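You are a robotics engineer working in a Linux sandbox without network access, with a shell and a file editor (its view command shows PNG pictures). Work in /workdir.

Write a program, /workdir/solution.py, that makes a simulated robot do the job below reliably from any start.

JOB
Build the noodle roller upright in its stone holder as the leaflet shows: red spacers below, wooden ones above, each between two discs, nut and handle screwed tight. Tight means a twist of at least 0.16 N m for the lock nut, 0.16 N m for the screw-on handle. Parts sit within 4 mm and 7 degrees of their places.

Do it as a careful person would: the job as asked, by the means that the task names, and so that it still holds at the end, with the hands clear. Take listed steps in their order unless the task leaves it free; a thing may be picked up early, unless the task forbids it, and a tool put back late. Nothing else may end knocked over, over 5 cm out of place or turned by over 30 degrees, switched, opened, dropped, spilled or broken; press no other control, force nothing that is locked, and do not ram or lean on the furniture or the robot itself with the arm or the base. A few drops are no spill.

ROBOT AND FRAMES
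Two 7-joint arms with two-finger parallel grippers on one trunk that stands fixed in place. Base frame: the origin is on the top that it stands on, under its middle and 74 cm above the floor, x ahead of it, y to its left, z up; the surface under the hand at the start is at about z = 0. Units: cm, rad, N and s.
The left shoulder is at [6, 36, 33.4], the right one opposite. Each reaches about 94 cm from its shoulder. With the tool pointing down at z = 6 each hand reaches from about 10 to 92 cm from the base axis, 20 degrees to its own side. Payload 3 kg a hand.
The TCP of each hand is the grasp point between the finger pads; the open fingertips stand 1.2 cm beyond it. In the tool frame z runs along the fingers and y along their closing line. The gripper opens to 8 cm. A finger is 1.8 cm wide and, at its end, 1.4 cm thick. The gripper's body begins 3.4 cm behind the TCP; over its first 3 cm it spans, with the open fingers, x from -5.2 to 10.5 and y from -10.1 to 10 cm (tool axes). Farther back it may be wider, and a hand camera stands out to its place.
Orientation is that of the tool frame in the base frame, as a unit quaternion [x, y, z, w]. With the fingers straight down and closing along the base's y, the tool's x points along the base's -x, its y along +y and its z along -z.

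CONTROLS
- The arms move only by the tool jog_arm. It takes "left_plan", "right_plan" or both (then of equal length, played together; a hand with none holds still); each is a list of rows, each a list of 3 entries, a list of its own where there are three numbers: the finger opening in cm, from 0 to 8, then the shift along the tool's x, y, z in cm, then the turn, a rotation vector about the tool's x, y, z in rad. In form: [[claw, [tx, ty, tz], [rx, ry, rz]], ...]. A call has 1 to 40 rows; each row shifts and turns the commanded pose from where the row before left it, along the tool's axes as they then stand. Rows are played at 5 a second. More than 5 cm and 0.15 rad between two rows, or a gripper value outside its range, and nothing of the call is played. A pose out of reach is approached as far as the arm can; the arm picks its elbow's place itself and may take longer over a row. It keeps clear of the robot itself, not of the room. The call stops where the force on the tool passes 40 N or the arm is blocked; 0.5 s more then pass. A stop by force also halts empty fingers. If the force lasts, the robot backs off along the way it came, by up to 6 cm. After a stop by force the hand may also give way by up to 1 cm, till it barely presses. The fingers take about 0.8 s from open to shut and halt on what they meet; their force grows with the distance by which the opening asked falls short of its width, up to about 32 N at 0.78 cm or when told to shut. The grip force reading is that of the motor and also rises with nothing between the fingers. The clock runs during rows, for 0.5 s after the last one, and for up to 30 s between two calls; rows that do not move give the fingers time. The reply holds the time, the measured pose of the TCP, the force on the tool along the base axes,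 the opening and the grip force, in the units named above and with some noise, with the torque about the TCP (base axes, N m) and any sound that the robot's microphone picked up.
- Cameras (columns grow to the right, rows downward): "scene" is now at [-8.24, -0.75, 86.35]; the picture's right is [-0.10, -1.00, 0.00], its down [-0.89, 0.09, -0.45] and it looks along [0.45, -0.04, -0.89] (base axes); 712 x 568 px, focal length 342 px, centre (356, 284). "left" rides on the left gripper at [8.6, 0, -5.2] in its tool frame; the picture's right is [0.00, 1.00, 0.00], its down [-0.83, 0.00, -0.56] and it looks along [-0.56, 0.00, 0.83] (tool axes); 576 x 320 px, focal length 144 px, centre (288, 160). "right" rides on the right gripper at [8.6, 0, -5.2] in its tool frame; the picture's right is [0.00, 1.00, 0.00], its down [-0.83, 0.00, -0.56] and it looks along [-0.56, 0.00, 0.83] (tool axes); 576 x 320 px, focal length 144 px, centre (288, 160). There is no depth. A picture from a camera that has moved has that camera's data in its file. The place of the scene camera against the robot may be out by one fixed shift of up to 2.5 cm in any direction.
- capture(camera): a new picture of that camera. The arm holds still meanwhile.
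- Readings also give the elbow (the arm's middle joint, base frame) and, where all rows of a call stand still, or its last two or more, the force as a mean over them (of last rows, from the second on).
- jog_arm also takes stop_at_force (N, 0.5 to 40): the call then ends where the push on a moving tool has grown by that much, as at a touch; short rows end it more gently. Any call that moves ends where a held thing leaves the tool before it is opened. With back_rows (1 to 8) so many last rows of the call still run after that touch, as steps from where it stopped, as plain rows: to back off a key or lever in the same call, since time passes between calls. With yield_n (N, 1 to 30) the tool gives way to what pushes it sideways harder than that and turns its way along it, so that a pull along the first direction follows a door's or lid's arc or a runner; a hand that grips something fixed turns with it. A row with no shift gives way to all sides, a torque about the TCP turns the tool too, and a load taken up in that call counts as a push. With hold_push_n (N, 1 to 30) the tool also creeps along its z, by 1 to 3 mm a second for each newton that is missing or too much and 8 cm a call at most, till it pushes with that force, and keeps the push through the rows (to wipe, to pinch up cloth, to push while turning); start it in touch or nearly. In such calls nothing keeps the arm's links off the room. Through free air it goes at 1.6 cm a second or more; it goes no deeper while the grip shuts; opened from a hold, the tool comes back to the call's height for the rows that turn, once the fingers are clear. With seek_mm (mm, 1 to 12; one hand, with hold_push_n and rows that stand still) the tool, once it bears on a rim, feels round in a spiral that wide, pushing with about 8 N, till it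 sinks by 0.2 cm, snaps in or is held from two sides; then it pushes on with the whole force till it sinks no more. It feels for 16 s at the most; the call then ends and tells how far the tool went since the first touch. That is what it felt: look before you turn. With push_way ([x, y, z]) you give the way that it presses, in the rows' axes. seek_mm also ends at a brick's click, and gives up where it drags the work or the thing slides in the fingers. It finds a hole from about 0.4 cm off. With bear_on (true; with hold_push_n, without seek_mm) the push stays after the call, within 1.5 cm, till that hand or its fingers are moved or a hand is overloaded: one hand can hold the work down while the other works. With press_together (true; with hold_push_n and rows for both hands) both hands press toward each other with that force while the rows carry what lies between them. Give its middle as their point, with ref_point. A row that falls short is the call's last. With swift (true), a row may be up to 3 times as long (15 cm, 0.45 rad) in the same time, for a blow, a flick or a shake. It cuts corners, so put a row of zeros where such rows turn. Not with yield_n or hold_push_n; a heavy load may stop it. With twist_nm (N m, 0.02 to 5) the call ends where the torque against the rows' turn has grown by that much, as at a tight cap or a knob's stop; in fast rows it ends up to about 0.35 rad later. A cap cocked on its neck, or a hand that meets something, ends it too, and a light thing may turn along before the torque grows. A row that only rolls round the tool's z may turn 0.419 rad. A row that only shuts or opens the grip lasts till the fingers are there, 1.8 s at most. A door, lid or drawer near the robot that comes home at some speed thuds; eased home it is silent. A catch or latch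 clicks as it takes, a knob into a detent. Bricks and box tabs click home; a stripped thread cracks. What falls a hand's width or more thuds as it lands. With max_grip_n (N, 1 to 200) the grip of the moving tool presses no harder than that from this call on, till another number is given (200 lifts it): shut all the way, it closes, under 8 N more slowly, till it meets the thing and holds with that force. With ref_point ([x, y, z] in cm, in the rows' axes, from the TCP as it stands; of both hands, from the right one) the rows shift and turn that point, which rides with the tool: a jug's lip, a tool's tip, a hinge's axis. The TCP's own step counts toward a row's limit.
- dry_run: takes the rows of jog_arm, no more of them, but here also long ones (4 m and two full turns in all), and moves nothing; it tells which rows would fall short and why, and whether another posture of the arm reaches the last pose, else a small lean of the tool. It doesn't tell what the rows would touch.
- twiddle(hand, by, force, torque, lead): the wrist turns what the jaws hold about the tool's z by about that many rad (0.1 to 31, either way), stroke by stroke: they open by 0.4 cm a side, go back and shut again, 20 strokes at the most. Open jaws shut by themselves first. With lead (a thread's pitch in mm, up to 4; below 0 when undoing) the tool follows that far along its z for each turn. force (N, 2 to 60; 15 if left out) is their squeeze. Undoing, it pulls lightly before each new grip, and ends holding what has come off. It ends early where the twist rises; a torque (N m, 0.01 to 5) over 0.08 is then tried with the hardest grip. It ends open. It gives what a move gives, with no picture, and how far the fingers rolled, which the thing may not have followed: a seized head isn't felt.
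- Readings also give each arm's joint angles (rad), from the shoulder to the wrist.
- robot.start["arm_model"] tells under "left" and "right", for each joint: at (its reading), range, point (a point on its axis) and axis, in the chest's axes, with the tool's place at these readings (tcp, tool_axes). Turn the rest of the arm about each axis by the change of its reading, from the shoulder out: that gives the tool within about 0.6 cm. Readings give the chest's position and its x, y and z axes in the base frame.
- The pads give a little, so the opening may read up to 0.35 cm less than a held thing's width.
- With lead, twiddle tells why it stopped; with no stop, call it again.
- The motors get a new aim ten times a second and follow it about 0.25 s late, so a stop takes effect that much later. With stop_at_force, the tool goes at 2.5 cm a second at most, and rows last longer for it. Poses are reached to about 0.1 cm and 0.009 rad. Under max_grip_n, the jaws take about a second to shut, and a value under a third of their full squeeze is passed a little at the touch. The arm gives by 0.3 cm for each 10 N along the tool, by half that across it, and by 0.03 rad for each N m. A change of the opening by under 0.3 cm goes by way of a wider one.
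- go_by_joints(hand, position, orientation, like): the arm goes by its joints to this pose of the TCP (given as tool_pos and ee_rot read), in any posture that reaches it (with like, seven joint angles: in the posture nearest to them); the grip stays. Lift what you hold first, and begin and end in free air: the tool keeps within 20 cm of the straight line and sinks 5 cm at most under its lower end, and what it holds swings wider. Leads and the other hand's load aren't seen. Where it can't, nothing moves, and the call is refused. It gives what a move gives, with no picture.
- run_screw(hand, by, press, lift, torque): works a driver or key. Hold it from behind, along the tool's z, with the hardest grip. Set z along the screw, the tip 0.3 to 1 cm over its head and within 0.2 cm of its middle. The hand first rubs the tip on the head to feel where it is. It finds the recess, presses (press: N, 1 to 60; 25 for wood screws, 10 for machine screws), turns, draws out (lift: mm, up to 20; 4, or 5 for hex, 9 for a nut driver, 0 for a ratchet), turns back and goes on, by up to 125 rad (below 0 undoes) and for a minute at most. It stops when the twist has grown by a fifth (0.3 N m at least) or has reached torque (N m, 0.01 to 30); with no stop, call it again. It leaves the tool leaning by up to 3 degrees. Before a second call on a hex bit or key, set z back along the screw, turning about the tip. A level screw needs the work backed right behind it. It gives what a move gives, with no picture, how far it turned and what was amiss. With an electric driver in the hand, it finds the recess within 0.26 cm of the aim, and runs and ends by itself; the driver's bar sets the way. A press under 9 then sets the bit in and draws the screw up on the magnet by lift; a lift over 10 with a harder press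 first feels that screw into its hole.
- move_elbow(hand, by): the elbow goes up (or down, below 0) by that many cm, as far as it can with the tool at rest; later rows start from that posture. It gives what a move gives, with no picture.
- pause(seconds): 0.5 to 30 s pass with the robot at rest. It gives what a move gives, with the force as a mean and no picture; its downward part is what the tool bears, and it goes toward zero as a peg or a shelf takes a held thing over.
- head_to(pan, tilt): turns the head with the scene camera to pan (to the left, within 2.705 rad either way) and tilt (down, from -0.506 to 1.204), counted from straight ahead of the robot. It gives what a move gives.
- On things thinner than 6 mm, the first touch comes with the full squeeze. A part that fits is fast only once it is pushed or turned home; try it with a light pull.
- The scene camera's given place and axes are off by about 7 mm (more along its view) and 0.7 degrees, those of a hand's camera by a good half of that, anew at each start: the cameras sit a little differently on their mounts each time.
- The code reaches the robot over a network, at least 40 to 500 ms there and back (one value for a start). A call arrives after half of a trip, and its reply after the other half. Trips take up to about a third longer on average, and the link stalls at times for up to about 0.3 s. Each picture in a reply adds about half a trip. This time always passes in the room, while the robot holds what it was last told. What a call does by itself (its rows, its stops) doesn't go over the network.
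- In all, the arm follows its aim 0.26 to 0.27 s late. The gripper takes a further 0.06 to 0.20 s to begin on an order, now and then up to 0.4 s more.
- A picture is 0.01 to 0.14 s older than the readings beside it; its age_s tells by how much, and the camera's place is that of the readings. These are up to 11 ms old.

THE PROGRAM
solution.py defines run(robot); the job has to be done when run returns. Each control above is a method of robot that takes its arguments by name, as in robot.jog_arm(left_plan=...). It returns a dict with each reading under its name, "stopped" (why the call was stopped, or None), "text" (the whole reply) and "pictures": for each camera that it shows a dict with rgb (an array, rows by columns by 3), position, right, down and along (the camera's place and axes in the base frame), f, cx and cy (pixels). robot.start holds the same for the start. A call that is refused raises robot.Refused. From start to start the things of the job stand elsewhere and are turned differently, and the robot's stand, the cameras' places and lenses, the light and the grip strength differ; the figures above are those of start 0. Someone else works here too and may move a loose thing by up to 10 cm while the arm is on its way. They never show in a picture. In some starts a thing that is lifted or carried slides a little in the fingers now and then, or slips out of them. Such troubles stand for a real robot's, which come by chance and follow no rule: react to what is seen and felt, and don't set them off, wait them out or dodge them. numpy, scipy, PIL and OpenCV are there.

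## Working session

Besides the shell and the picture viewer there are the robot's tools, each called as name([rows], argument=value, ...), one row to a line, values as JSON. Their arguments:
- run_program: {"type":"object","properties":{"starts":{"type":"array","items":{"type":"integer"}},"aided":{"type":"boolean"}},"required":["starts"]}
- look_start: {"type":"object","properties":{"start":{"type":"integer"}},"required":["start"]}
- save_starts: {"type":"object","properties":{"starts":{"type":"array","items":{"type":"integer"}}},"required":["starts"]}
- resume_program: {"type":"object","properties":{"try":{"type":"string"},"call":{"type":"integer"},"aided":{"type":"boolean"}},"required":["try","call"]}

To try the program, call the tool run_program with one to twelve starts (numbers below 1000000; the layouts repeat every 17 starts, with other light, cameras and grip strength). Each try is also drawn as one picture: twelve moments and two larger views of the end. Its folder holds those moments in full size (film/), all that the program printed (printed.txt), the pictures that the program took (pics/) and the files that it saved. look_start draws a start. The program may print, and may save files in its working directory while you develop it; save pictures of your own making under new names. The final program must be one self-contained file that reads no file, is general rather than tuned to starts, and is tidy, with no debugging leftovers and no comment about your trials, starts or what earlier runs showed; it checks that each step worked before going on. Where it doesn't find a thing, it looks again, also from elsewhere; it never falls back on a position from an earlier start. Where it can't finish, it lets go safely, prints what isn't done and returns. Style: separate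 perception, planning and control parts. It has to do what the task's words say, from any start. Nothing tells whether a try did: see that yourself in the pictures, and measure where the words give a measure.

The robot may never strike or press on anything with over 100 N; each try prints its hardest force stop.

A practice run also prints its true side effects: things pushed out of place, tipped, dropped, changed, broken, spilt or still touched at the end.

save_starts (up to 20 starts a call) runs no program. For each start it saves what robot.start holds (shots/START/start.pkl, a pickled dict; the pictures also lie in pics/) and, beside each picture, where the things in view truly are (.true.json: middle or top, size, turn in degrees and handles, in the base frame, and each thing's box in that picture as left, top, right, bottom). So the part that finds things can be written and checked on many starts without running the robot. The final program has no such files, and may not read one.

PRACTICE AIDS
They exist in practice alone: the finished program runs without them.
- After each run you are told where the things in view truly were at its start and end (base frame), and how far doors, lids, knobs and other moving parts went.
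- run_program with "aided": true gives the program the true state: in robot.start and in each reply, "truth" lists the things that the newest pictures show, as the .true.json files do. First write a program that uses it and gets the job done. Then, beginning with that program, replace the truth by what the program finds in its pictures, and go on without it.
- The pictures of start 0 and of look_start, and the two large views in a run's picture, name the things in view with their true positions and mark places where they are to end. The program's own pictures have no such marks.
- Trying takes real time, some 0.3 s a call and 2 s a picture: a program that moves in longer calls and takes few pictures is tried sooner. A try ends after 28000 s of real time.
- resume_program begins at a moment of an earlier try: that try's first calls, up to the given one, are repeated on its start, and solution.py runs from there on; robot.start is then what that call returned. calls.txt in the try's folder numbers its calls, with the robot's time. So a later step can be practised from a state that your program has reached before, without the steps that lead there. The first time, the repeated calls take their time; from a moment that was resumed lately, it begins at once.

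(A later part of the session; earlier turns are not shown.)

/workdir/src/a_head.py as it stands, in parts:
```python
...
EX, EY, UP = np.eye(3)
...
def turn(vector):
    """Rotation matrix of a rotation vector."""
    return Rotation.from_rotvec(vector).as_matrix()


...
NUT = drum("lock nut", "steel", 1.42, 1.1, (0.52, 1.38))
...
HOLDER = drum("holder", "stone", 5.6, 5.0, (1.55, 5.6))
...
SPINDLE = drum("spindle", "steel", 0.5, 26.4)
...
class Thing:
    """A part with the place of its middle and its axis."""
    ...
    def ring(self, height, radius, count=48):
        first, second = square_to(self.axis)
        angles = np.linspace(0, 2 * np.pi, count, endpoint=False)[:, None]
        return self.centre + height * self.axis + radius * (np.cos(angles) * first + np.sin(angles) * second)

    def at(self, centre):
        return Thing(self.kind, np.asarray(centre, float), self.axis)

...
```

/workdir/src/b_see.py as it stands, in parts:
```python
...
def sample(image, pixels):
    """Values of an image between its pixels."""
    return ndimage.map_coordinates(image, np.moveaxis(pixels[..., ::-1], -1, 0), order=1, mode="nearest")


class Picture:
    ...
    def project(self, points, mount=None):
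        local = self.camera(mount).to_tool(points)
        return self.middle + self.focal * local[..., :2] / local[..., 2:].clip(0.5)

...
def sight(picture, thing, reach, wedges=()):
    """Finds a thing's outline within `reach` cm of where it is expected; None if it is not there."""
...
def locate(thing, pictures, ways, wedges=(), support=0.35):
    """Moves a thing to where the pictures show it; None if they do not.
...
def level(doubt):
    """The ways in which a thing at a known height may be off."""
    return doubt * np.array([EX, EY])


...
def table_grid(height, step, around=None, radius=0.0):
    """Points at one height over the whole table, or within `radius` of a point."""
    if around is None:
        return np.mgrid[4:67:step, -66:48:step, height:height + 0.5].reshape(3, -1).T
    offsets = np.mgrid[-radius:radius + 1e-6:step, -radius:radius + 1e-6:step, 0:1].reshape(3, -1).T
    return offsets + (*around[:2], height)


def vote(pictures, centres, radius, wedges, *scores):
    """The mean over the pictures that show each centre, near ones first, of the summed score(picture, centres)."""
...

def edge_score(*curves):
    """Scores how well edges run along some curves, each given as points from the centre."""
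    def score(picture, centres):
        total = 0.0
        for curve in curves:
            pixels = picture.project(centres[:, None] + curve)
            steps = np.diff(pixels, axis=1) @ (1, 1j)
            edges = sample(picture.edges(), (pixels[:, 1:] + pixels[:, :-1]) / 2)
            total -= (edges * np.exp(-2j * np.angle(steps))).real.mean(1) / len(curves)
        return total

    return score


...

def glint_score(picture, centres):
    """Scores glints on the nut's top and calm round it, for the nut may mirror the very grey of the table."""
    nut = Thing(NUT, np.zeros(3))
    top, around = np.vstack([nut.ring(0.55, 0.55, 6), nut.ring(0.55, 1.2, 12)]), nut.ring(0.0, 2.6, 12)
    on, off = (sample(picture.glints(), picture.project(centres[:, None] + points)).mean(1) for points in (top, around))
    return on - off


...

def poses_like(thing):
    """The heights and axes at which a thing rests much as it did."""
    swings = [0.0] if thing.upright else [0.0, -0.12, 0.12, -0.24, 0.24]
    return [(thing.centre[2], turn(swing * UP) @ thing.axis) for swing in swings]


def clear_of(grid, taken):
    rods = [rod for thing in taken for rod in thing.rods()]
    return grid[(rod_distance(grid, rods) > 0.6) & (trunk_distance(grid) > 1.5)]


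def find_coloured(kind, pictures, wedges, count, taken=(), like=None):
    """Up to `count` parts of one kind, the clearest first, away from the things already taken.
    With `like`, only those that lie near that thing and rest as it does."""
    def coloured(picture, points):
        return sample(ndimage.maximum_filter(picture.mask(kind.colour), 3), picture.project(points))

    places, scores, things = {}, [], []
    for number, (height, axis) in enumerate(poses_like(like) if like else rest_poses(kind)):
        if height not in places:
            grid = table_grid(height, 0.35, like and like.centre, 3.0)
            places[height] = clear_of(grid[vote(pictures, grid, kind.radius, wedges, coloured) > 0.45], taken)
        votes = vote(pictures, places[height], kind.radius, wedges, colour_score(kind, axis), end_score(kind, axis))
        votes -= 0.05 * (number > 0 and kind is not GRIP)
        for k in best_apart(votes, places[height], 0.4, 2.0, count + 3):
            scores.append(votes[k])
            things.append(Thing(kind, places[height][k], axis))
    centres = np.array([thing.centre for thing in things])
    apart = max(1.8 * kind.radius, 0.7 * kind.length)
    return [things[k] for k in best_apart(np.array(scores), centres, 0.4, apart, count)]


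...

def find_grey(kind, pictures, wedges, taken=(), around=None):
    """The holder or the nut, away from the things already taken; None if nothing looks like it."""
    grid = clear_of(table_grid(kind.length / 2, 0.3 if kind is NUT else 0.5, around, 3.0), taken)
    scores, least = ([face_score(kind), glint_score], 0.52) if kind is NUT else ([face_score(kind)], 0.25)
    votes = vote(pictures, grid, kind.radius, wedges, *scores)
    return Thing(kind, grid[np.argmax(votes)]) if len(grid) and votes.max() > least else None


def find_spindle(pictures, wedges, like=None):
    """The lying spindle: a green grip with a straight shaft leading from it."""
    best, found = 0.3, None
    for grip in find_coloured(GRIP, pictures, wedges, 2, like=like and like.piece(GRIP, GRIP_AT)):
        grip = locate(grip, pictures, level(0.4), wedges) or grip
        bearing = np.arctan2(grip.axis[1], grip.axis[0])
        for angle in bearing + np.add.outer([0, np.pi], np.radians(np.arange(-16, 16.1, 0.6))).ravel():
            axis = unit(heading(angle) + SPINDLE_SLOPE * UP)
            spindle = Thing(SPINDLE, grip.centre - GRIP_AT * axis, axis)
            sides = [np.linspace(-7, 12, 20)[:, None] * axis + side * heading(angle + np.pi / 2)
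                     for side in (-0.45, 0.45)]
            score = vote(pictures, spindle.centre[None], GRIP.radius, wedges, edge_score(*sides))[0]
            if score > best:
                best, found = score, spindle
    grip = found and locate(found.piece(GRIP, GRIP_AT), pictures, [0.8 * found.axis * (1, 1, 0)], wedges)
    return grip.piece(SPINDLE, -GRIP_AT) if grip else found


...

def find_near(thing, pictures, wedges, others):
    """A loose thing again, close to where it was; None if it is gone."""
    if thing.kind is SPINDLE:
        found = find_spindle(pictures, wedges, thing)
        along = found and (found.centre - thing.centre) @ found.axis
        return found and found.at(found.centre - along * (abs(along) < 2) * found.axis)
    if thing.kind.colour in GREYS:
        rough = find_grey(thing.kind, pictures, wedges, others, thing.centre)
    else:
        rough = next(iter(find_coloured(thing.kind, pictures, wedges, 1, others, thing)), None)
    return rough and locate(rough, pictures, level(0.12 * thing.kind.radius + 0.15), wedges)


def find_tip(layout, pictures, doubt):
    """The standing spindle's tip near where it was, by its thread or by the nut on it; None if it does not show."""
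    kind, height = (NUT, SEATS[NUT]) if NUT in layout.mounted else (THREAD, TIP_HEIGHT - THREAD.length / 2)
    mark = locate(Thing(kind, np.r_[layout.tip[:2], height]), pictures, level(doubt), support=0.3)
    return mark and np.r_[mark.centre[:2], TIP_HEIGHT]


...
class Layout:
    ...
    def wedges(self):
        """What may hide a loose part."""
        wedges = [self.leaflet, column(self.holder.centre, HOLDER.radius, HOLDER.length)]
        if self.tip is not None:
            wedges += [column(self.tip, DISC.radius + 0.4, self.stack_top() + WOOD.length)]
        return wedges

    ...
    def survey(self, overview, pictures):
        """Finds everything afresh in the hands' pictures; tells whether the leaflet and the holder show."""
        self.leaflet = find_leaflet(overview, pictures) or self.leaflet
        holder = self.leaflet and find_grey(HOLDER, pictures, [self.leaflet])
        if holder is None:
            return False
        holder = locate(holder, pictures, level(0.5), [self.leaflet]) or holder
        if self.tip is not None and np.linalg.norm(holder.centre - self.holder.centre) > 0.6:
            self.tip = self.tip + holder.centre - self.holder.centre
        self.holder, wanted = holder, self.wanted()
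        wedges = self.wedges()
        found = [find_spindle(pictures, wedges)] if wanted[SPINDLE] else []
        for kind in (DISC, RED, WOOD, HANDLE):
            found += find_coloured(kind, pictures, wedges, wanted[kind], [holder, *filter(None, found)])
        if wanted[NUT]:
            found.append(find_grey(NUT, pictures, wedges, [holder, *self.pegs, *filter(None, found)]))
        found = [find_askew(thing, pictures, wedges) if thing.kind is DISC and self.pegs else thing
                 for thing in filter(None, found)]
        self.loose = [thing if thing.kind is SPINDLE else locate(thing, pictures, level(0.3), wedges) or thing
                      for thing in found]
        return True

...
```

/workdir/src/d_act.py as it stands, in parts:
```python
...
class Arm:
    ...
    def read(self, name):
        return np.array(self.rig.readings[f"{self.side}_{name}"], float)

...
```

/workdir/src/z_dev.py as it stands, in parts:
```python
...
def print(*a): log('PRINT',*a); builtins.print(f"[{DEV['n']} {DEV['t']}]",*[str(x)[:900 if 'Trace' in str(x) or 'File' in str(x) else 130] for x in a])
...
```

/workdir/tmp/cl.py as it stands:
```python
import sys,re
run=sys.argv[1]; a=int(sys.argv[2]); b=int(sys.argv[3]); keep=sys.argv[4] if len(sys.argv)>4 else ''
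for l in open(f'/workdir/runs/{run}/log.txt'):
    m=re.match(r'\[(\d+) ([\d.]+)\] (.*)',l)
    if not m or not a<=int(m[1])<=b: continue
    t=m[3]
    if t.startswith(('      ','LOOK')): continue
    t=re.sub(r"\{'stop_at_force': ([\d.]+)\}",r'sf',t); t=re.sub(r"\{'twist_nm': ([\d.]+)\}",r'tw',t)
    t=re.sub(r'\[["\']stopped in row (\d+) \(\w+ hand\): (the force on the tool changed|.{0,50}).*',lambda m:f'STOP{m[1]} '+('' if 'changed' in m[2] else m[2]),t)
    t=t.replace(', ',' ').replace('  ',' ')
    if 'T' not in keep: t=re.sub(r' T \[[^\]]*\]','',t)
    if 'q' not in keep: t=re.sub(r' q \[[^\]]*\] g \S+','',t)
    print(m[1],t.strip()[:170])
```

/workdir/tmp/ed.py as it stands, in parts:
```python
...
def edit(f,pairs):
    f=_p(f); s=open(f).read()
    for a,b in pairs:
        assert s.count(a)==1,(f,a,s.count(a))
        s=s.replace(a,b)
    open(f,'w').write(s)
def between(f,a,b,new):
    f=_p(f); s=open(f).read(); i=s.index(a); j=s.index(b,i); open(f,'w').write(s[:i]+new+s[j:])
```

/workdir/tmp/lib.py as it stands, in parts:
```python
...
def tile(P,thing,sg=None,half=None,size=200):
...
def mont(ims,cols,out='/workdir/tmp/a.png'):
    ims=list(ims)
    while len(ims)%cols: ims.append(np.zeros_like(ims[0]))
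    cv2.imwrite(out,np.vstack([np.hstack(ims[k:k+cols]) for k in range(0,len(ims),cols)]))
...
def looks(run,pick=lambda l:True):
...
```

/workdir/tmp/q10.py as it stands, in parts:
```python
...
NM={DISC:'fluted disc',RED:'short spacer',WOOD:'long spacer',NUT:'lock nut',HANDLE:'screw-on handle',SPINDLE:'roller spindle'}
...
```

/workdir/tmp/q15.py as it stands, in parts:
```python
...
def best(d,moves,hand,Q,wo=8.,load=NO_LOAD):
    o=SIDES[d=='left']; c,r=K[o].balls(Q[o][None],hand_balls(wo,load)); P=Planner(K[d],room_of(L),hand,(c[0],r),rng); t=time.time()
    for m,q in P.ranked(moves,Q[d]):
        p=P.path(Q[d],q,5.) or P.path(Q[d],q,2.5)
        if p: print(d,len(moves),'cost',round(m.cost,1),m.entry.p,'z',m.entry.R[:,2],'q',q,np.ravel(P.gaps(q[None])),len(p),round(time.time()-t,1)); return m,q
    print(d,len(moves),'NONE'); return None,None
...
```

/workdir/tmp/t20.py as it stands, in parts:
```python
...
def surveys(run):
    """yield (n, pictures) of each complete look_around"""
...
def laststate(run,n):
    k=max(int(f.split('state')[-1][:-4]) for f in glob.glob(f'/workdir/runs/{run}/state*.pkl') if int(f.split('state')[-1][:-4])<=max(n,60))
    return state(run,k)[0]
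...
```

View /workdir/tmp/a.png

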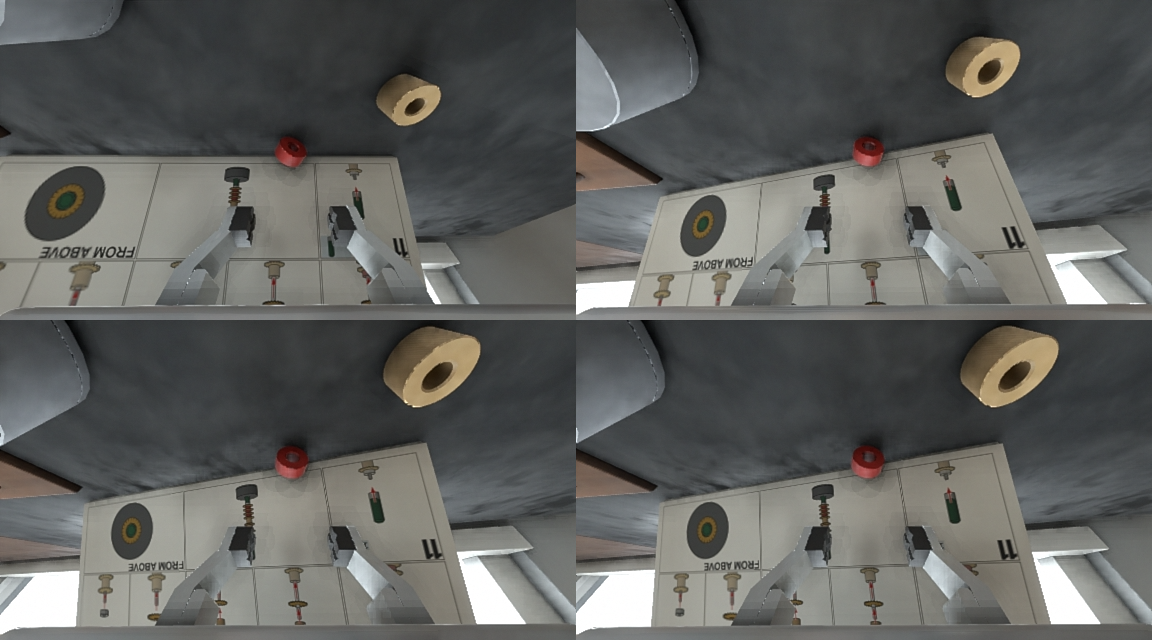

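```bash
cd /workdir; for x in "2 690 696" "2 730 745" "2 778 792" "15 114 135" "16 512 521" "15 838 854"; do set -- $x; echo "== $1"; python3 tmp/cl.py 023_start$1 $2 $3 | grep -v "DRY\|TRAVEL" | cut -c1-170; done; for x in "2 729" "2 777" "15 113" "16 511" "16 557" "15 163"; do set -- $x; grep "^\[$2 .*    disc" runs/023_start$1/log.txt | grep -v "tilt 0 err" | cut -c1-170; done
```

```text
== 2
690 r go_  [28.48 -37.33 9.85] F [-0.2 -0.4 0.3] w 6.83
692 NEAR disc [ 28.42 -37.3  2.2 ] moved [-0.04 0.03 0. ] true[28.4 -37.4 2.2] tilt 0 err[0.02 0.1 0. ]
693 r jog 2 [28.39 -37.3 9.83] F [0.1 1.1 0.7] w 6.83
694 r jog 17 sf [28.37 -37.29 2.83] F [-0.1 1.0 0.0] w 6.83
695 r jog 2 [28.36 -37.29 2.82] F [-0.9 0.6 0.0] w 5.03
696 r jog 5 [28.4 -37.24 9.76] F [-0.5 0.5 -0.7] w 0.0 STOP5 the held thing left the tool; the commanded pose i
696 PRINT Setback in part 13 of the stack (disc): the disc is not in the fingers
== 2
731 r jog 1 [41.99 -46.0 32.99] F [-0.1 0.1 0.8] w 6.86
732 r go_  [45.85 -56.86 20.62] F [0.1 0.1 0.3] w 6.86
733 r go_  [31.66 -36.45 9.15] F [1.1 0.3 0.0] w 6.86
735 NEAR disc [ 31.5 -36.52  1.63] moved [-0.08 -0.01 0. ] true[31.6 -36.6 1.6] tilt 12 err[-0.1  0.08 0.03]
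736 r jog 2 [31.57 -36.44 9.15] F [0.3 0.3 -0.9] w 6.86
737 r jog 17 sf [31.54 -36.43 2.22] F [0.8 1.3 0.4] w 6.86 STOP17
738 r jog 2 [31.52 -36.53 2.37] F [-0.5 0.5 0.6] w 6.86
739 r jog 2 [31.52 -36.52 2.36] F [-0.1 -0.2 -0.1] w 4.93
740 r jog 5 [31.38 -36.61 9.4] F [-0.4 -0.4 0.3] w 4.93
741 r jog 3 [30.66 -36.33 6.45] F [-0.1 0.4 -0.7] w 4.93
741 FAULT drop [ 30.66 -36.33  6.45]
742 r jog 3 [30.66 -36.33 6.46] F [-0.2 0.5 -0.6] w 6.15
743 r jog 2 [30.65 -36.15 8.48] F [0.7 0.5 0.3] w 6.15
744 r jog 2 [30.66 -36.16 8.47] F [0.6 0.6 0.4] w 0.0
744 PRINT Setback in part 13 of the stack (disc): the disc is not in the fingers
745 l jog 3 [42.01 36.02 32.97] F [0.7 -0.4 0.3] w 4.83
== 2
779 r jog 1 [42.04 -45.99 33.02] F [0.6 0.2 0.1] w 6.84
780 r go_  [31.59 -35.84 9.05] F [0.1 -0.4 -0.1] w 6.84
782 NEAR disc [ 31.54 -36.01  1.47] moved [-0.04 -0.13 0. ] true[31.6 -36.0 1.6] tilt 10 err[-0.06 -0.01 -0.13]
783 r jog 2 [31.53 -36.02 9.04] F [-0.1 -0.2 -0.8] w 6.84
784 r jog 17 sf [31.67 -35.95 2.35] F [0.3 -0.7 0.2] w 6.84 STOP17
785 r jog 2 [31.55 -36.02 2.47] F [-0.1 0.7 0.3] w 6.84
786 r jog 2 [31.56 -36.02 2.46] F [0.3 0.4 -0.1] w 5.08
787 r jog 5 [31.49 -36.16 9.39] F [-0.3 0.0 -0.8] w 5.08
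788 REFUSED go_by_joints right [ 54.74 -36.09 36.69] it found no way there; nothing moved
789 REFUSED go_by_joints right [ 53.58 -36.79 24.06] it found no way there; nothing moved
790 r jog 13 [53.59 -36.89 24.02] F [-1.0 -1.0 0.3] w 5.08
791 r go_  [55.84 -36.78 35.93] F [-0.2 -0.1 0.9] w 0.04 ['heard: thud' 'stopped (right hand): the held thing left the tool; the commanded pose is now the measured one']
791 PRINT Setback in part 13 of the stack (disc): the disc is not in the fingers
792 l jog 3 [42.0 35.98 32.98] F [0.4 -1.2 0.8] w 4.83
== 15
115 r jog 1 [42.02 -45.98 32.97] F [0.5 0.4 0.5] w 6.84
116 r go_  [39.55 -43.34 9.67] F [-0.4 -0.6 0.5] w 6.84
118 NEAR disc [ 39.56 -43.46  2.2 ] moved [-0.03 -0.07 0. ] true[39.6 -43.5 2.2] tilt 0 err[-0.04 0.04 0. ]
119 r jog 2 [39.56 -43.44 9.69] F [-0.3 -0.9 -1.1] w 6.84
120 r jog 17 sf [39.51 -43.47 2.55] F [-0.7 -0.1 -0.1] w 6.84
121 r jog 2 [39.52 -43.43 2.77] F [0.0 1.1 -0.1] w 6.84
122 r jog 2 [39.52 -43.43 2.75] F [-0.1 0.9 -0.1] w 5.03
123 r jog 5 [39.49 -43.5 9.79] F [-0.1 0.2 -0.5] w 5.03
124 r go_  [39.69 -26.92 18.25] F [-0.5 0.3 -1.0] w 5.03
125 r go_  [52.17 -15.06 41.66] F [0.5 0.1 -0.6] w 5.03
126 r go_  [35.34 -7.31 31.49] F [0.1 -0.5 0.2] w 5.03
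128 TIP [36.48 -8.45 27.4 ] moved [-0.04 -0.01 0. ] ([36.5 -8.5 14.2] 0 -11.0)
128 HELD disc [0.04 0.  0.57] [ 0. 0. -1.] -> [ 0.11 -0.  0. ] true[35.5 -7.4 30.9] tilt 0 err[-0.14 0.07 0.02]
129 r jog 2 [36.65 -8.18 29.09] F [-0.4 0.2 -1.4] w 5.03
130 r jog 2 [36.41 -8.15 29.27] F [0.0 0.2 0.6] w 5.03
131 r jog 2 [36.51 -8.15 29.25] F [-0.2 -0.4 -0.2] w 5.03
131 FAULT drop [36.51 -8.15 29.25]
132 r jog 3 [36.51 -8.15 29.25] F [-0.5 0.2 -0.7] w 6.21 ['heard: thud']
133 r jog 2 [36.48 -8.31 31.31] F [0.1 0.4 -0.8] w 6.21
134 r jog 2 [36.49 -8.3 31.3] F [-0.1 0.2 -0.1] w 0.01
134 PRINT Setback in part 1 of the stack (disc): the disc is not in the fingers
135 l jog 3 [42.01 36.01 33.01] F [-0.7 0.2 -0.5] w 4.85
== 16
513 r jog 1 [41.97 -46.01 33.0] F [-0.4 0.8 0.3] w 6.84
514 r go_  [39.38 -11.71 8.38] F [-1.7 -0.1 0.7] w 6.84
516 NEAR disc [ 39.32 -11.71  0.3 ] moved [0.  0.01 0. ] true[39.2 -11.8 0.3] tilt 0 err[0.12 0.09 0. ]
517 r jog 2 [39.36 -11.71 8.36] F [-0.3 -0.6 0.3] w 6.84
518 r jog 17 sf [39.35 -11.71 1.32] F [0.0 -1.1 -0.4] w 6.84
519 r jog 2 [39.34 -11.7 1.32] F [0.0 0.5 0.4] w 5.09
520 r jog 5 [39.18 -11.69 8.35] F [0.3 0.2 0.5] w 0.0 STOP5 the held thing left the tool; the commanded pose i
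520 PRINT Setback in part 11 of the stack (disc): the disc is not in the fingers
521 l jog 3 [41.95 35.96 32.97] F [-0.3 -0.5 -0.1] w 4.77
== 15
838 l jog 1 [41.99 36.0 33.01] F [0.3 -0.4 0.0] w 4.81
839 l go_  [44.6 37.72 32.46] F [-0.2 1.3 0.3] w 4.81
840 l go_  [33.36 15.32 14.42] F [0.3 0.3 0.1] w 4.81
841 l go_  [38.53 23.72 13.02] F [-1.0 0.8 -0.2] w 4.81
843 NEAR handle [38.41 23.54 4. ] moved [-0.11 -0.16 0. ] true[38.5 23.6 4.0] tilt 0 err[-0.09 -0.06 0. ]
844 l jog 2 [38.42 23.56 13.0] F [0.2 0.1 0.3] w 4.81
845 l jog 17 sf [38.5 23.49 6.08] F [0.3 0.3 0.0] w 4.81
846 l jog 2 [38.42 23.61 5.86] F [-0.1 -0.9 0.3] w 4.81
847 l jog 2 [38.31 23.53 5.97] F [-0.1 0.4 -1.0] w 4.81
848 l jog 2 [38.31 23.54 6.01] F [-0.1 -0.2 0.3] w 2.54
849 l jog 5 [38.35 23.49 13.07] F [0.0 -0.5 -0.5] w 2.54
850 l jog 3 [39.07 23.95 9.98] F [0.0 0.8 0.5] w 2.54
850 FAULT drop [39.07 23.95 9.98]
851 l jog 3 [39.06 23.95 9.98] F [0.1 -0.2 0.2] w 3.72
852 l jog 2 [39.06 23.94 11.89] F [0.8 -0.4 -0.6] w 3.72
853 l jog 2 [39.06 23.94 11.88] F [-0.2 1.1 -0.3] w 0.01
853 PRINT Setback in screwing the handle tight: the handle is not in the fingers
854 l jog 3 [39.06 23.94 11.88] F [-0.2 0.0 0.1] w 4.81
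[729 1468.6]        disc [ 31.57 -36.5    1.63]  true[31.6, -36.6, 1.6] tilt 12 err[-0.03  0.1   0.03]
[777 1559.0]        disc [ 31.58 -35.87   1.47]  true[31.6, -36.0, 1.6] tilt 10 err[-0.02  0.13 -0.13]
[163 341.6]        disc [36.95  5.5   0.3 ]  true[37.0, 5.5, 0.3] tilt 180 err[-0.05 -0.    0.  ]
```

```bash
cd /workdir; cp -r src tmp/src_023; cat tmp/ed.py; cat > tmp/e1.py <<'E'
exec(open('/workdir/tmp/ed.py').read())
between('b_see','def edge_score(*curves):','def glint_score(','''def edges_along(picture, lines):
    """How well edges run along each line of points."""
    pixels = picture.project(lines)
    steps = np.diff(pixels, axis=1) @ (1, 1j)
    edges = sample(picture.edges(), (pixels[:, 1:] + pixels[:, :-1]) / 2)
    return -(edges * np.exp(-2j * np.angle(steps))).real.mean(1)


def edge_score(*curves):
    """Scores how well edges run along some curves, each given as points from the centre."""
    return lambda picture, centres: np.mean([edges_along(picture, centres[:, None] + curve) for curve in curves], 0)


def face_rings(kind):
    """The bore's and the rim's edge on the top of an upright thing, as closed curves from its centre."""
    rings = [Thing(kind, np.zeros(3)).ring(kind.length / 2, radius, count)
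             for radius, count in zip(kind.face, (12, 24))]
    return [np.vstack([ring, ring[:1]]) for ring in rings]


def holder_score(picture, centres):
    """Scores the edges of the holder's bore, of its rim and of the near half of its foot."""
    bore, rim = (edges_along(picture, centres[:, None] + ring) for ring in face_rings(HOLDER))
    near = np.angle((picture.stated.p - centres) @ (1, 1j, 0))[:, None] + np.linspace(-1.35, 1.35, 13)
    foot = HOLDER.radius * (np.cos(near)[..., None] * EX + np.sin(near)[..., None] * EY) - HOLDER.length / 2 * UP
    return (bore + 2 * rim + edges_along(picture, centres[:, None] + foot)) / 4


''')
between('b_see','def find_grey(','def find_spindle(','''def find_holder(pictures, wedges, like=None):
    """The holder, with `like` near that place and most readily right there; None if nothing looks like it."""
    grid = clear_of(table_grid(HOLDER.length / 2, 0.5, like and like.centre, 12.0), [])
    votes = vote(pictures, grid, HOLDER.radius, wedges, holder_score)
    if like:
        votes += 0.1 * (np.linalg.norm(grid - like.centre, axis=1) < 1)
    return Thing(HOLDER, grid[np.argmax(votes)]) if votes.max() > 0.27 else None


def find_nut(pictures, wedges, taken, like=None):
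    """The nut, away from the things already taken; None if nothing looks like it."""
    grid = clear_of(table_grid(NUT.length / 2, 0.3, like and like.centre, 3.0), taken)
    votes = vote(pictures, grid, NUT.radius, wedges, edge_score(*face_rings(NUT)), glint_score)
    return Thing(NUT, grid[np.argmax(votes)]) if len(grid) and votes.max() > 0.52 else None


''')
between('b_see','def find_near(','def find_tip(','''def refine(thing, pictures, wedges):
    """A roughly known loose part at its exact place; a lying one is first turned till its outline fits best."""
    def fit(trial):
        return sum(sighting.support for picture in pictures if (sighting := sight(picture, trial, 0.6, wedges)))

    if not thing.upright:
        swings = np.linspace(-0.28, 0.28, 15)
        trials = [Thing(thing.kind, thing.centre, turn(swing * UP) @ thing.axis) for swing in swings]
        thing = trials[np.argmax(ndimage.gaussian_filter([fit(trial) for trial in trials], 1.0))]
    return locate(thing, pictures, level(0.12 * thing.kind.radius + 0.15), wedges)


def find_near(thing, pictures, wedges, others):
    """A loose thing again, close to where it was; None if it is gone."""
    if thing.kind is SPINDLE:
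        found = find_spindle(pictures, wedges, thing)
        along = found and (found.centre - thing.centre) @ found.axis
        return found and found.at(found.centre - along * (abs(along) < 2) * found.axis)
    if thing.kind is NUT:
        rough = find_nut(pictures, wedges, others, thing)
    else:
        rough = next(iter(find_coloured(thing.kind, pictures, wedges, 1, others, thing)), None)
    return rough and refine(rough, pictures, wedges)


''')
edit('b_see',[('holder = self.leaflet and find_grey(HOLDER, pictures, [self.leaflet])','holder = self.leaflet and find_holder(pictures, [self.leaflet], self.holder)'),
('find_grey(NUT, pictures, wedges, [holder','find_nut(pictures, wedges, [holder'),
('''thing if thing.kind is SPINDLE else locate(thing, pictures, level(0.3), wedges) or thing
                      for thing in found]''','''thing if thing.kind is SPINDLE else refine(thing, pictures, wedges) or thing for thing in found]'''),
('''def poses_like(thing):
    """The heights and axes at which a thing rests much as it did."""
    swings = [0.0] if thing.upright else [0.0, -0.12, 0.12, -0.24, 0.24]
    return [(thing.centre[2], turn(swing * UP) @ thing.axis) for swing in swings]


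''',''),
('poses_like(like) if like else','[(like.centre[2], like.axis)] if like else'),
])
E
python3 tmp/e1.py; python3 --version; cd tmp; cat > r6.py <<'E'
from q10 import *
ims=[]
def yaw(t): return np.degrees(np.arctan2(t.axis[1],t.axis[0]))
for run in ('023_start7','023_start3','023_start9','023_start2','023_start0'):
    G=surveys(run); seen=0
    for g in G[1:]:
        Ps=looks(run,lambda l:l['n'] in g); T=[x for P in Ps for x in P.l['truth'] if 60<x['tilt']<120 and x['name']!='roller spindle' and x['name'] in NM.values()]
        if not T or seen>2: continue
        seen+=1; L=laststate(run,g[0]); W=L.wedges(); kind=[k for k,v in NM.items() if v==T[0]['name']][0]
        F=[t for t in find_coloured(kind,Ps,W,3,[L.holder]) if not t.upright and np.linalg.norm(t.centre-T[0]['centre'])<2]
        if not F: print(run,g[0],'not found',T[0]); continue
        t0=time.time(); r=refine(F[0],Ps,W); print(run,g[0],kind.name,'true',T[0]['centre'],T[0]['yaw'],'rough',round(yaw(F[0])),'fine',r and (r.centre,round(yaw(r))),round(time.time()-t0,1))
        nx=looks(run,lambda l:g[-1]<l['n']<g[-1]+12)[1:2]
        for P in nx:
            f=find_near(r,[P],W,[]); print('    near',P.l['n'],f and (f.centre,round(yaw(f))))
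            if f: ims.append(tile(P,f,size=240))
mont(ims,5)
E
python3 r6.py
```

```text
import os
def _p(f): return f if os.path.exists(f) else f'/workdir/src/{f}.py'
def edit(f,pairs):
    f=_p(f); s=open(f).read()
    for a,b in pairs:
        assert s.count(a)==1,(f,a,s.count(a))
        s=s.replace(a,b)
    open(f,'w').write(s)
def between(f,a,b,new):
    f=_p(f); s=open(f).read(); i=s.index(a); j=s.index(b,i); open(f,'w').write(s[:i]+new+s[j:])
Python 3.13.15
023_start7 411 wooden spacer true [46.0, 32.5, 1.4] 60.0 rough 150 fine (array([46.09, 32.45,  1.4 ]), 150) 0.4
    near 438 (array([46.01, 32.42,  1.4 ]), 150)
023_start7 787 handle true [47.6, 21.1, 1.3] -38.0 rough -135 fine (array([47.63, 20.82,  1.3 ]), -128) 0.3
    near 815 (array([47.67, 20.92,  1.3 ]), -128)
023_start7 826 handle true [47.6, 21.1, 1.3] -38.0 rough -135 fine (array([47.67, 20.82,  1.3 ]), -128) 0.4
    near 857 (array([47.62, 20.91,  1.3 ]), -128)
023_start3 734 handle true [48.4, 31.4, 1.3] -37.0 rough -135 fine (array([48.27, 31.19,  1.3 ]), -126) 0.4
    near 765 (array([48.31, 31.31,  1.3 ]), -128)
023_start3 775 handle true [48.4, 31.4, 1.3] -37.0 rough -135 fine (array([48.09, 31.02,  1.3 ]), -128) 0.4
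    near 804 (array([47.97, 30.92,  1.3 ]), -126)
023_start3 814 handle true [48.4, 31.4, 1.3] -37.0 rough -120 fine (array([48.2, 31.1,  1.3]), -127) 0.4
    near 845 (array([48.29, 31.3 ,  1.3 ]), -127)
023_start9 121 red spacer true [45.4, 4.4, 1.4] -115.0 rough 0 fine (array([45.29,  4.3 ,  1.4 ]), -16) 0.6
    near 150 None
023_start9 277 red spacer true [45.4, 4.4, 1.4] -115.0 rough 165 fine (array([45.28,  4.3 ,  1.4 ]), 156) 0.5
    near 301 (array([45.22,  4.49,  1.4 ]), 165)
023_start9 303 red spacer true [45.4, 4.4, 1.4] -115.0 rough 150 fine (array([45.3 ,  4.27,  1.4 ]), 155) 0.6
    near 330 (array([45.26,  4.37,  1.4 ]), 159)
023_start2 598 wooden spacer true [29.9, 5.7, 1.4] 106.0 rough 0 fine (array([29.87,  5.72,  1.4 ]), 16) 0.5
    near 628 (array([29.89,  5.71,  1.4 ]), 16)
023_start2 640 wooden spacer true [29.9, 5.7, 1.4] 106.0 rough 15 fine (array([29.87,  5.72,  1.4 ]), 17) 0.5
    near 668 (array([29.85,  5.71,  1.4 ]), 17)
```

View /workdir/tmp/a.png

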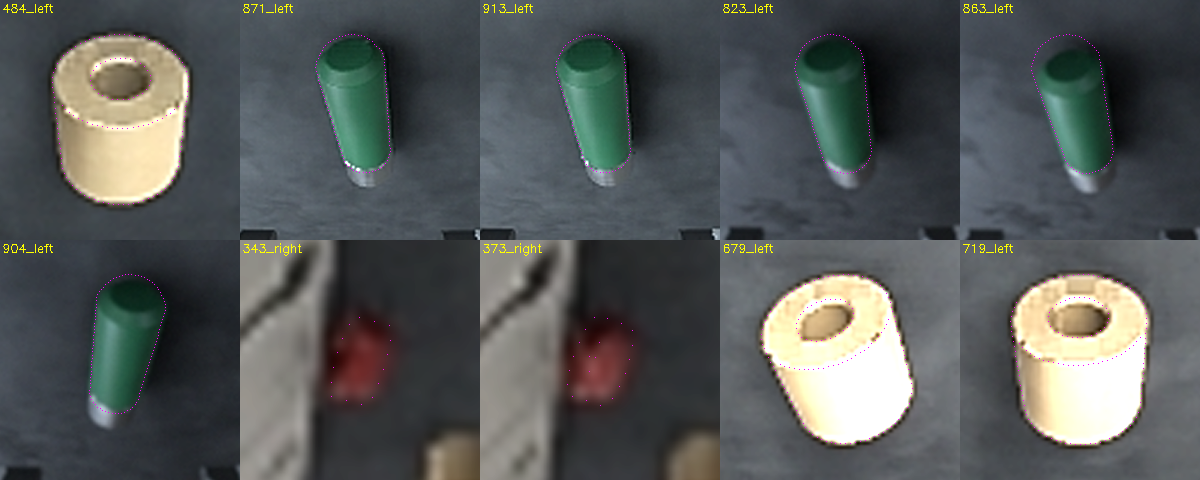

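```bash
cd /workdir/tmp; cat q9.py; cat p17.py; cat pl.py | head -30; grep -h "TRAVEL" ../runs/023_*/log.txt | awk '{for(i=1;i<=NF;i++) if($i=="cost") print $(i+1)}' | sort -g | awk '{a[NR]=$1} END{print NR, a[int(NR*.5)],a[int(NR*.9)],a[int(NR*.97)],a[int(NR*.99)],a[NR]}'
```

```text
from rp import *
L,K,Q=state('020_start5',508); Q=QR; base=[]
L.mounted=STACK[:int(sys.argv[1])]
def feas(L,kind):
    mv=grasp_moves(L,kind)
    if not mv: return '#'
    mv=sorted(mv,key=lambda m:m.cost)[:60]
    for d in SIDES if L.loose[0].centre[1]>-12 else SIDES[::-1]:
        P=planner(L,K,Q,d,opening_for(kind))
        for m,q in P.ranked(mv,Q[d]): return '.' if m.cost<2 else d[0]
    return 'X'
for kind,z,axis in {'a':[(RED,.625,UP)],'b':[(DISC,.3,UP)],'c':[(WOOD,1.4,EX)],'d':[(WOOD,1.4,EY)]}[sys.argv[2]]:
    print(kind.name,axis)
    for x in np.arange(54,7,-2.):
        row=''
        for y in np.arange(32,-47,-2.):
            t=Thing(kind,np.array([x,y,z]),axis.copy()); L.loose=[t]
            R=room_of(L,t); R.drums=R.drums[:1]
            if min(R.distance(t.centre[None])[0],trunk_distance(t.centre[None])[0])<kind.radius: row+=' '; continue
            if kind is DISC and min(np.linalg.norm(p.centre-t.centre) for p in L.pegs)<5: t.centre[2]=2.2 if min(np.linalg.norm(p.centre-t.centre) for p in L.pegs)<3.6 else 1.5
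            row+=feas(L,kind)
        print(f'{x:3.0f}',row,flush=True)
from pl import *
H={1:(31.5,1.5),4:(36.5,-18.5),3:(36.5,-18.5),9:(36.5,-8.5),11:(36.5,-18.5),10:(41.5,1.5)}
QR={'left':np.array([-0.05,-0.59,0.04,2.64,0.03,1.09,-1.94]),'right':np.array([0.14,-0.58,-0.38,2.6,-0.23,1.1,-1.82])}
rng=np.random.default_rng(0)
def pick(L,K,mv):
    for d,o in (SIDES,SIDES[::-1]):
        c,r=K[o].balls(QR[o][None],hand_balls(8.))
        P=Planner(K[d],room_of(L),hand_balls(3.5),(c[0],r),rng)
        for m,q in P.ranked(mv,QR[d]):
            if P.path(QR[d],q,5.) or P.path(QR[d],q,2.5):
                return m,f'{d[0]} off {m.offset} c{m.cost:.1f} l{m.goal.R[2,0]:.2f} r{m.entry.p[2]-m.goal.p[2]:.0f} g{np.ravel(P.gaps(q[None])).round(1)} {q}'
    return None,'NONE'
for s in range(17):
    L=layout_of(s)
    if s in H: L.holder=Thing(HOLDER,np.r_[H[s],2.5])
    st=start(s); K={d:Kinematics(st,d) for d in SIDES}
    sp=L.loose[-1]
    m,o=pick(L,K,grasp_moves(L,SPINDLE)); print(s,sp.centre[:2],o)
    if m is None or m.cost>2.5:
        t=time.time(); mv=pulling_moves(L); t=time.time()-t
        m,o=pick(L,K,mv); sh=m and m.goal.p-m.way[0].p; print('     pull',len(mv),round(t,1),sh,o)
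        if m:
            L.loose[-1]=sp.at(sp.centre+sh); print('     then',pick(L,K,grasp_moves(L,SPINDLE))[1])
from lib import *
def start(s): return pickle.load(open(f'/workdir/shots/{s}/start.pkl','rb'))
def tj(s):
    T={}
    for f in glob.glob(f'/workdir/shots/{s%17}/pics/*.true.json'):
        for x in json.load(open(f))['things']:
            L=T.setdefault(x['name'],[])
            if not any(np.linalg.norm(np.array(x['centre'])-y['centre'])<.5 for y in L): L.append(x)
    return T
if 0:
    for s in range(17):
        T=tj(s); print(s,{k:len(v) for k,v in T.items()})
        for k in T:
            if 'spindle' in k or 'leaflet' in k or 'holder' in k: print('    ',k,{a:b for a,b in T[k][0].items() if a not in('name','box')})
HOLD={1:(36.5,-3.5),3:(36.5,-13.5),4:(36.5,-8.5),9:(36.5,-3.5),10:(36.5,-8.5),11:(36.5,-13.5),16:(36.5,-3.5)}
QR={"left":np.array([-0.05,-0.59,0.04,2.64,0.03,1.09,-1.94]),"right":np.array([0.88,-1.01,-0.96,2.54,-0.78,1.41,-1.36])}
def layout_of(s):
    f=f'/workdir/tmp/lay{s}.pkl'
    if not os.path.exists(f):
        st=start(s); K={d:Kinematics(st,d) for d in SIDES}
        B=[K[d].balls(np.array([st[d+'_joint angles']]),hand_balls(8.)) for d in SIDES]
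        balls=(np.vstack([b[0][0] for b in B]),np.concatenate([b[1] for b in B]))
        Ps=[Picture(st['pictures'][d],np.zeros(6),balls) for d in SIDES]
        leaf=find_leaflet(Ps); h=leaf and find_grey(HOLDER,Ps,[leaf])
        pickle.dump((leaf,h and h.centre),open(f,'wb'))
    _,h=pickle.load(open(f,'rb')); leaf=pickle.load(open(f'/workdir/tmp/leaf{s}.pkl','rb')); T=tj(s)
    L=Layout(leaflet=leaf,holder=h is not None and Thing(HOLDER,h))
    if s in HOLD: L.holder=Thing(HOLDER,np.r_[HOLD[s],2.5])
    L.loose=[t for t in things(s) if t.kind is not HOLDER]
    x=T['roller spindle'][0]; 
1596 0.0 1.0 2.2 3.2 4.93
```

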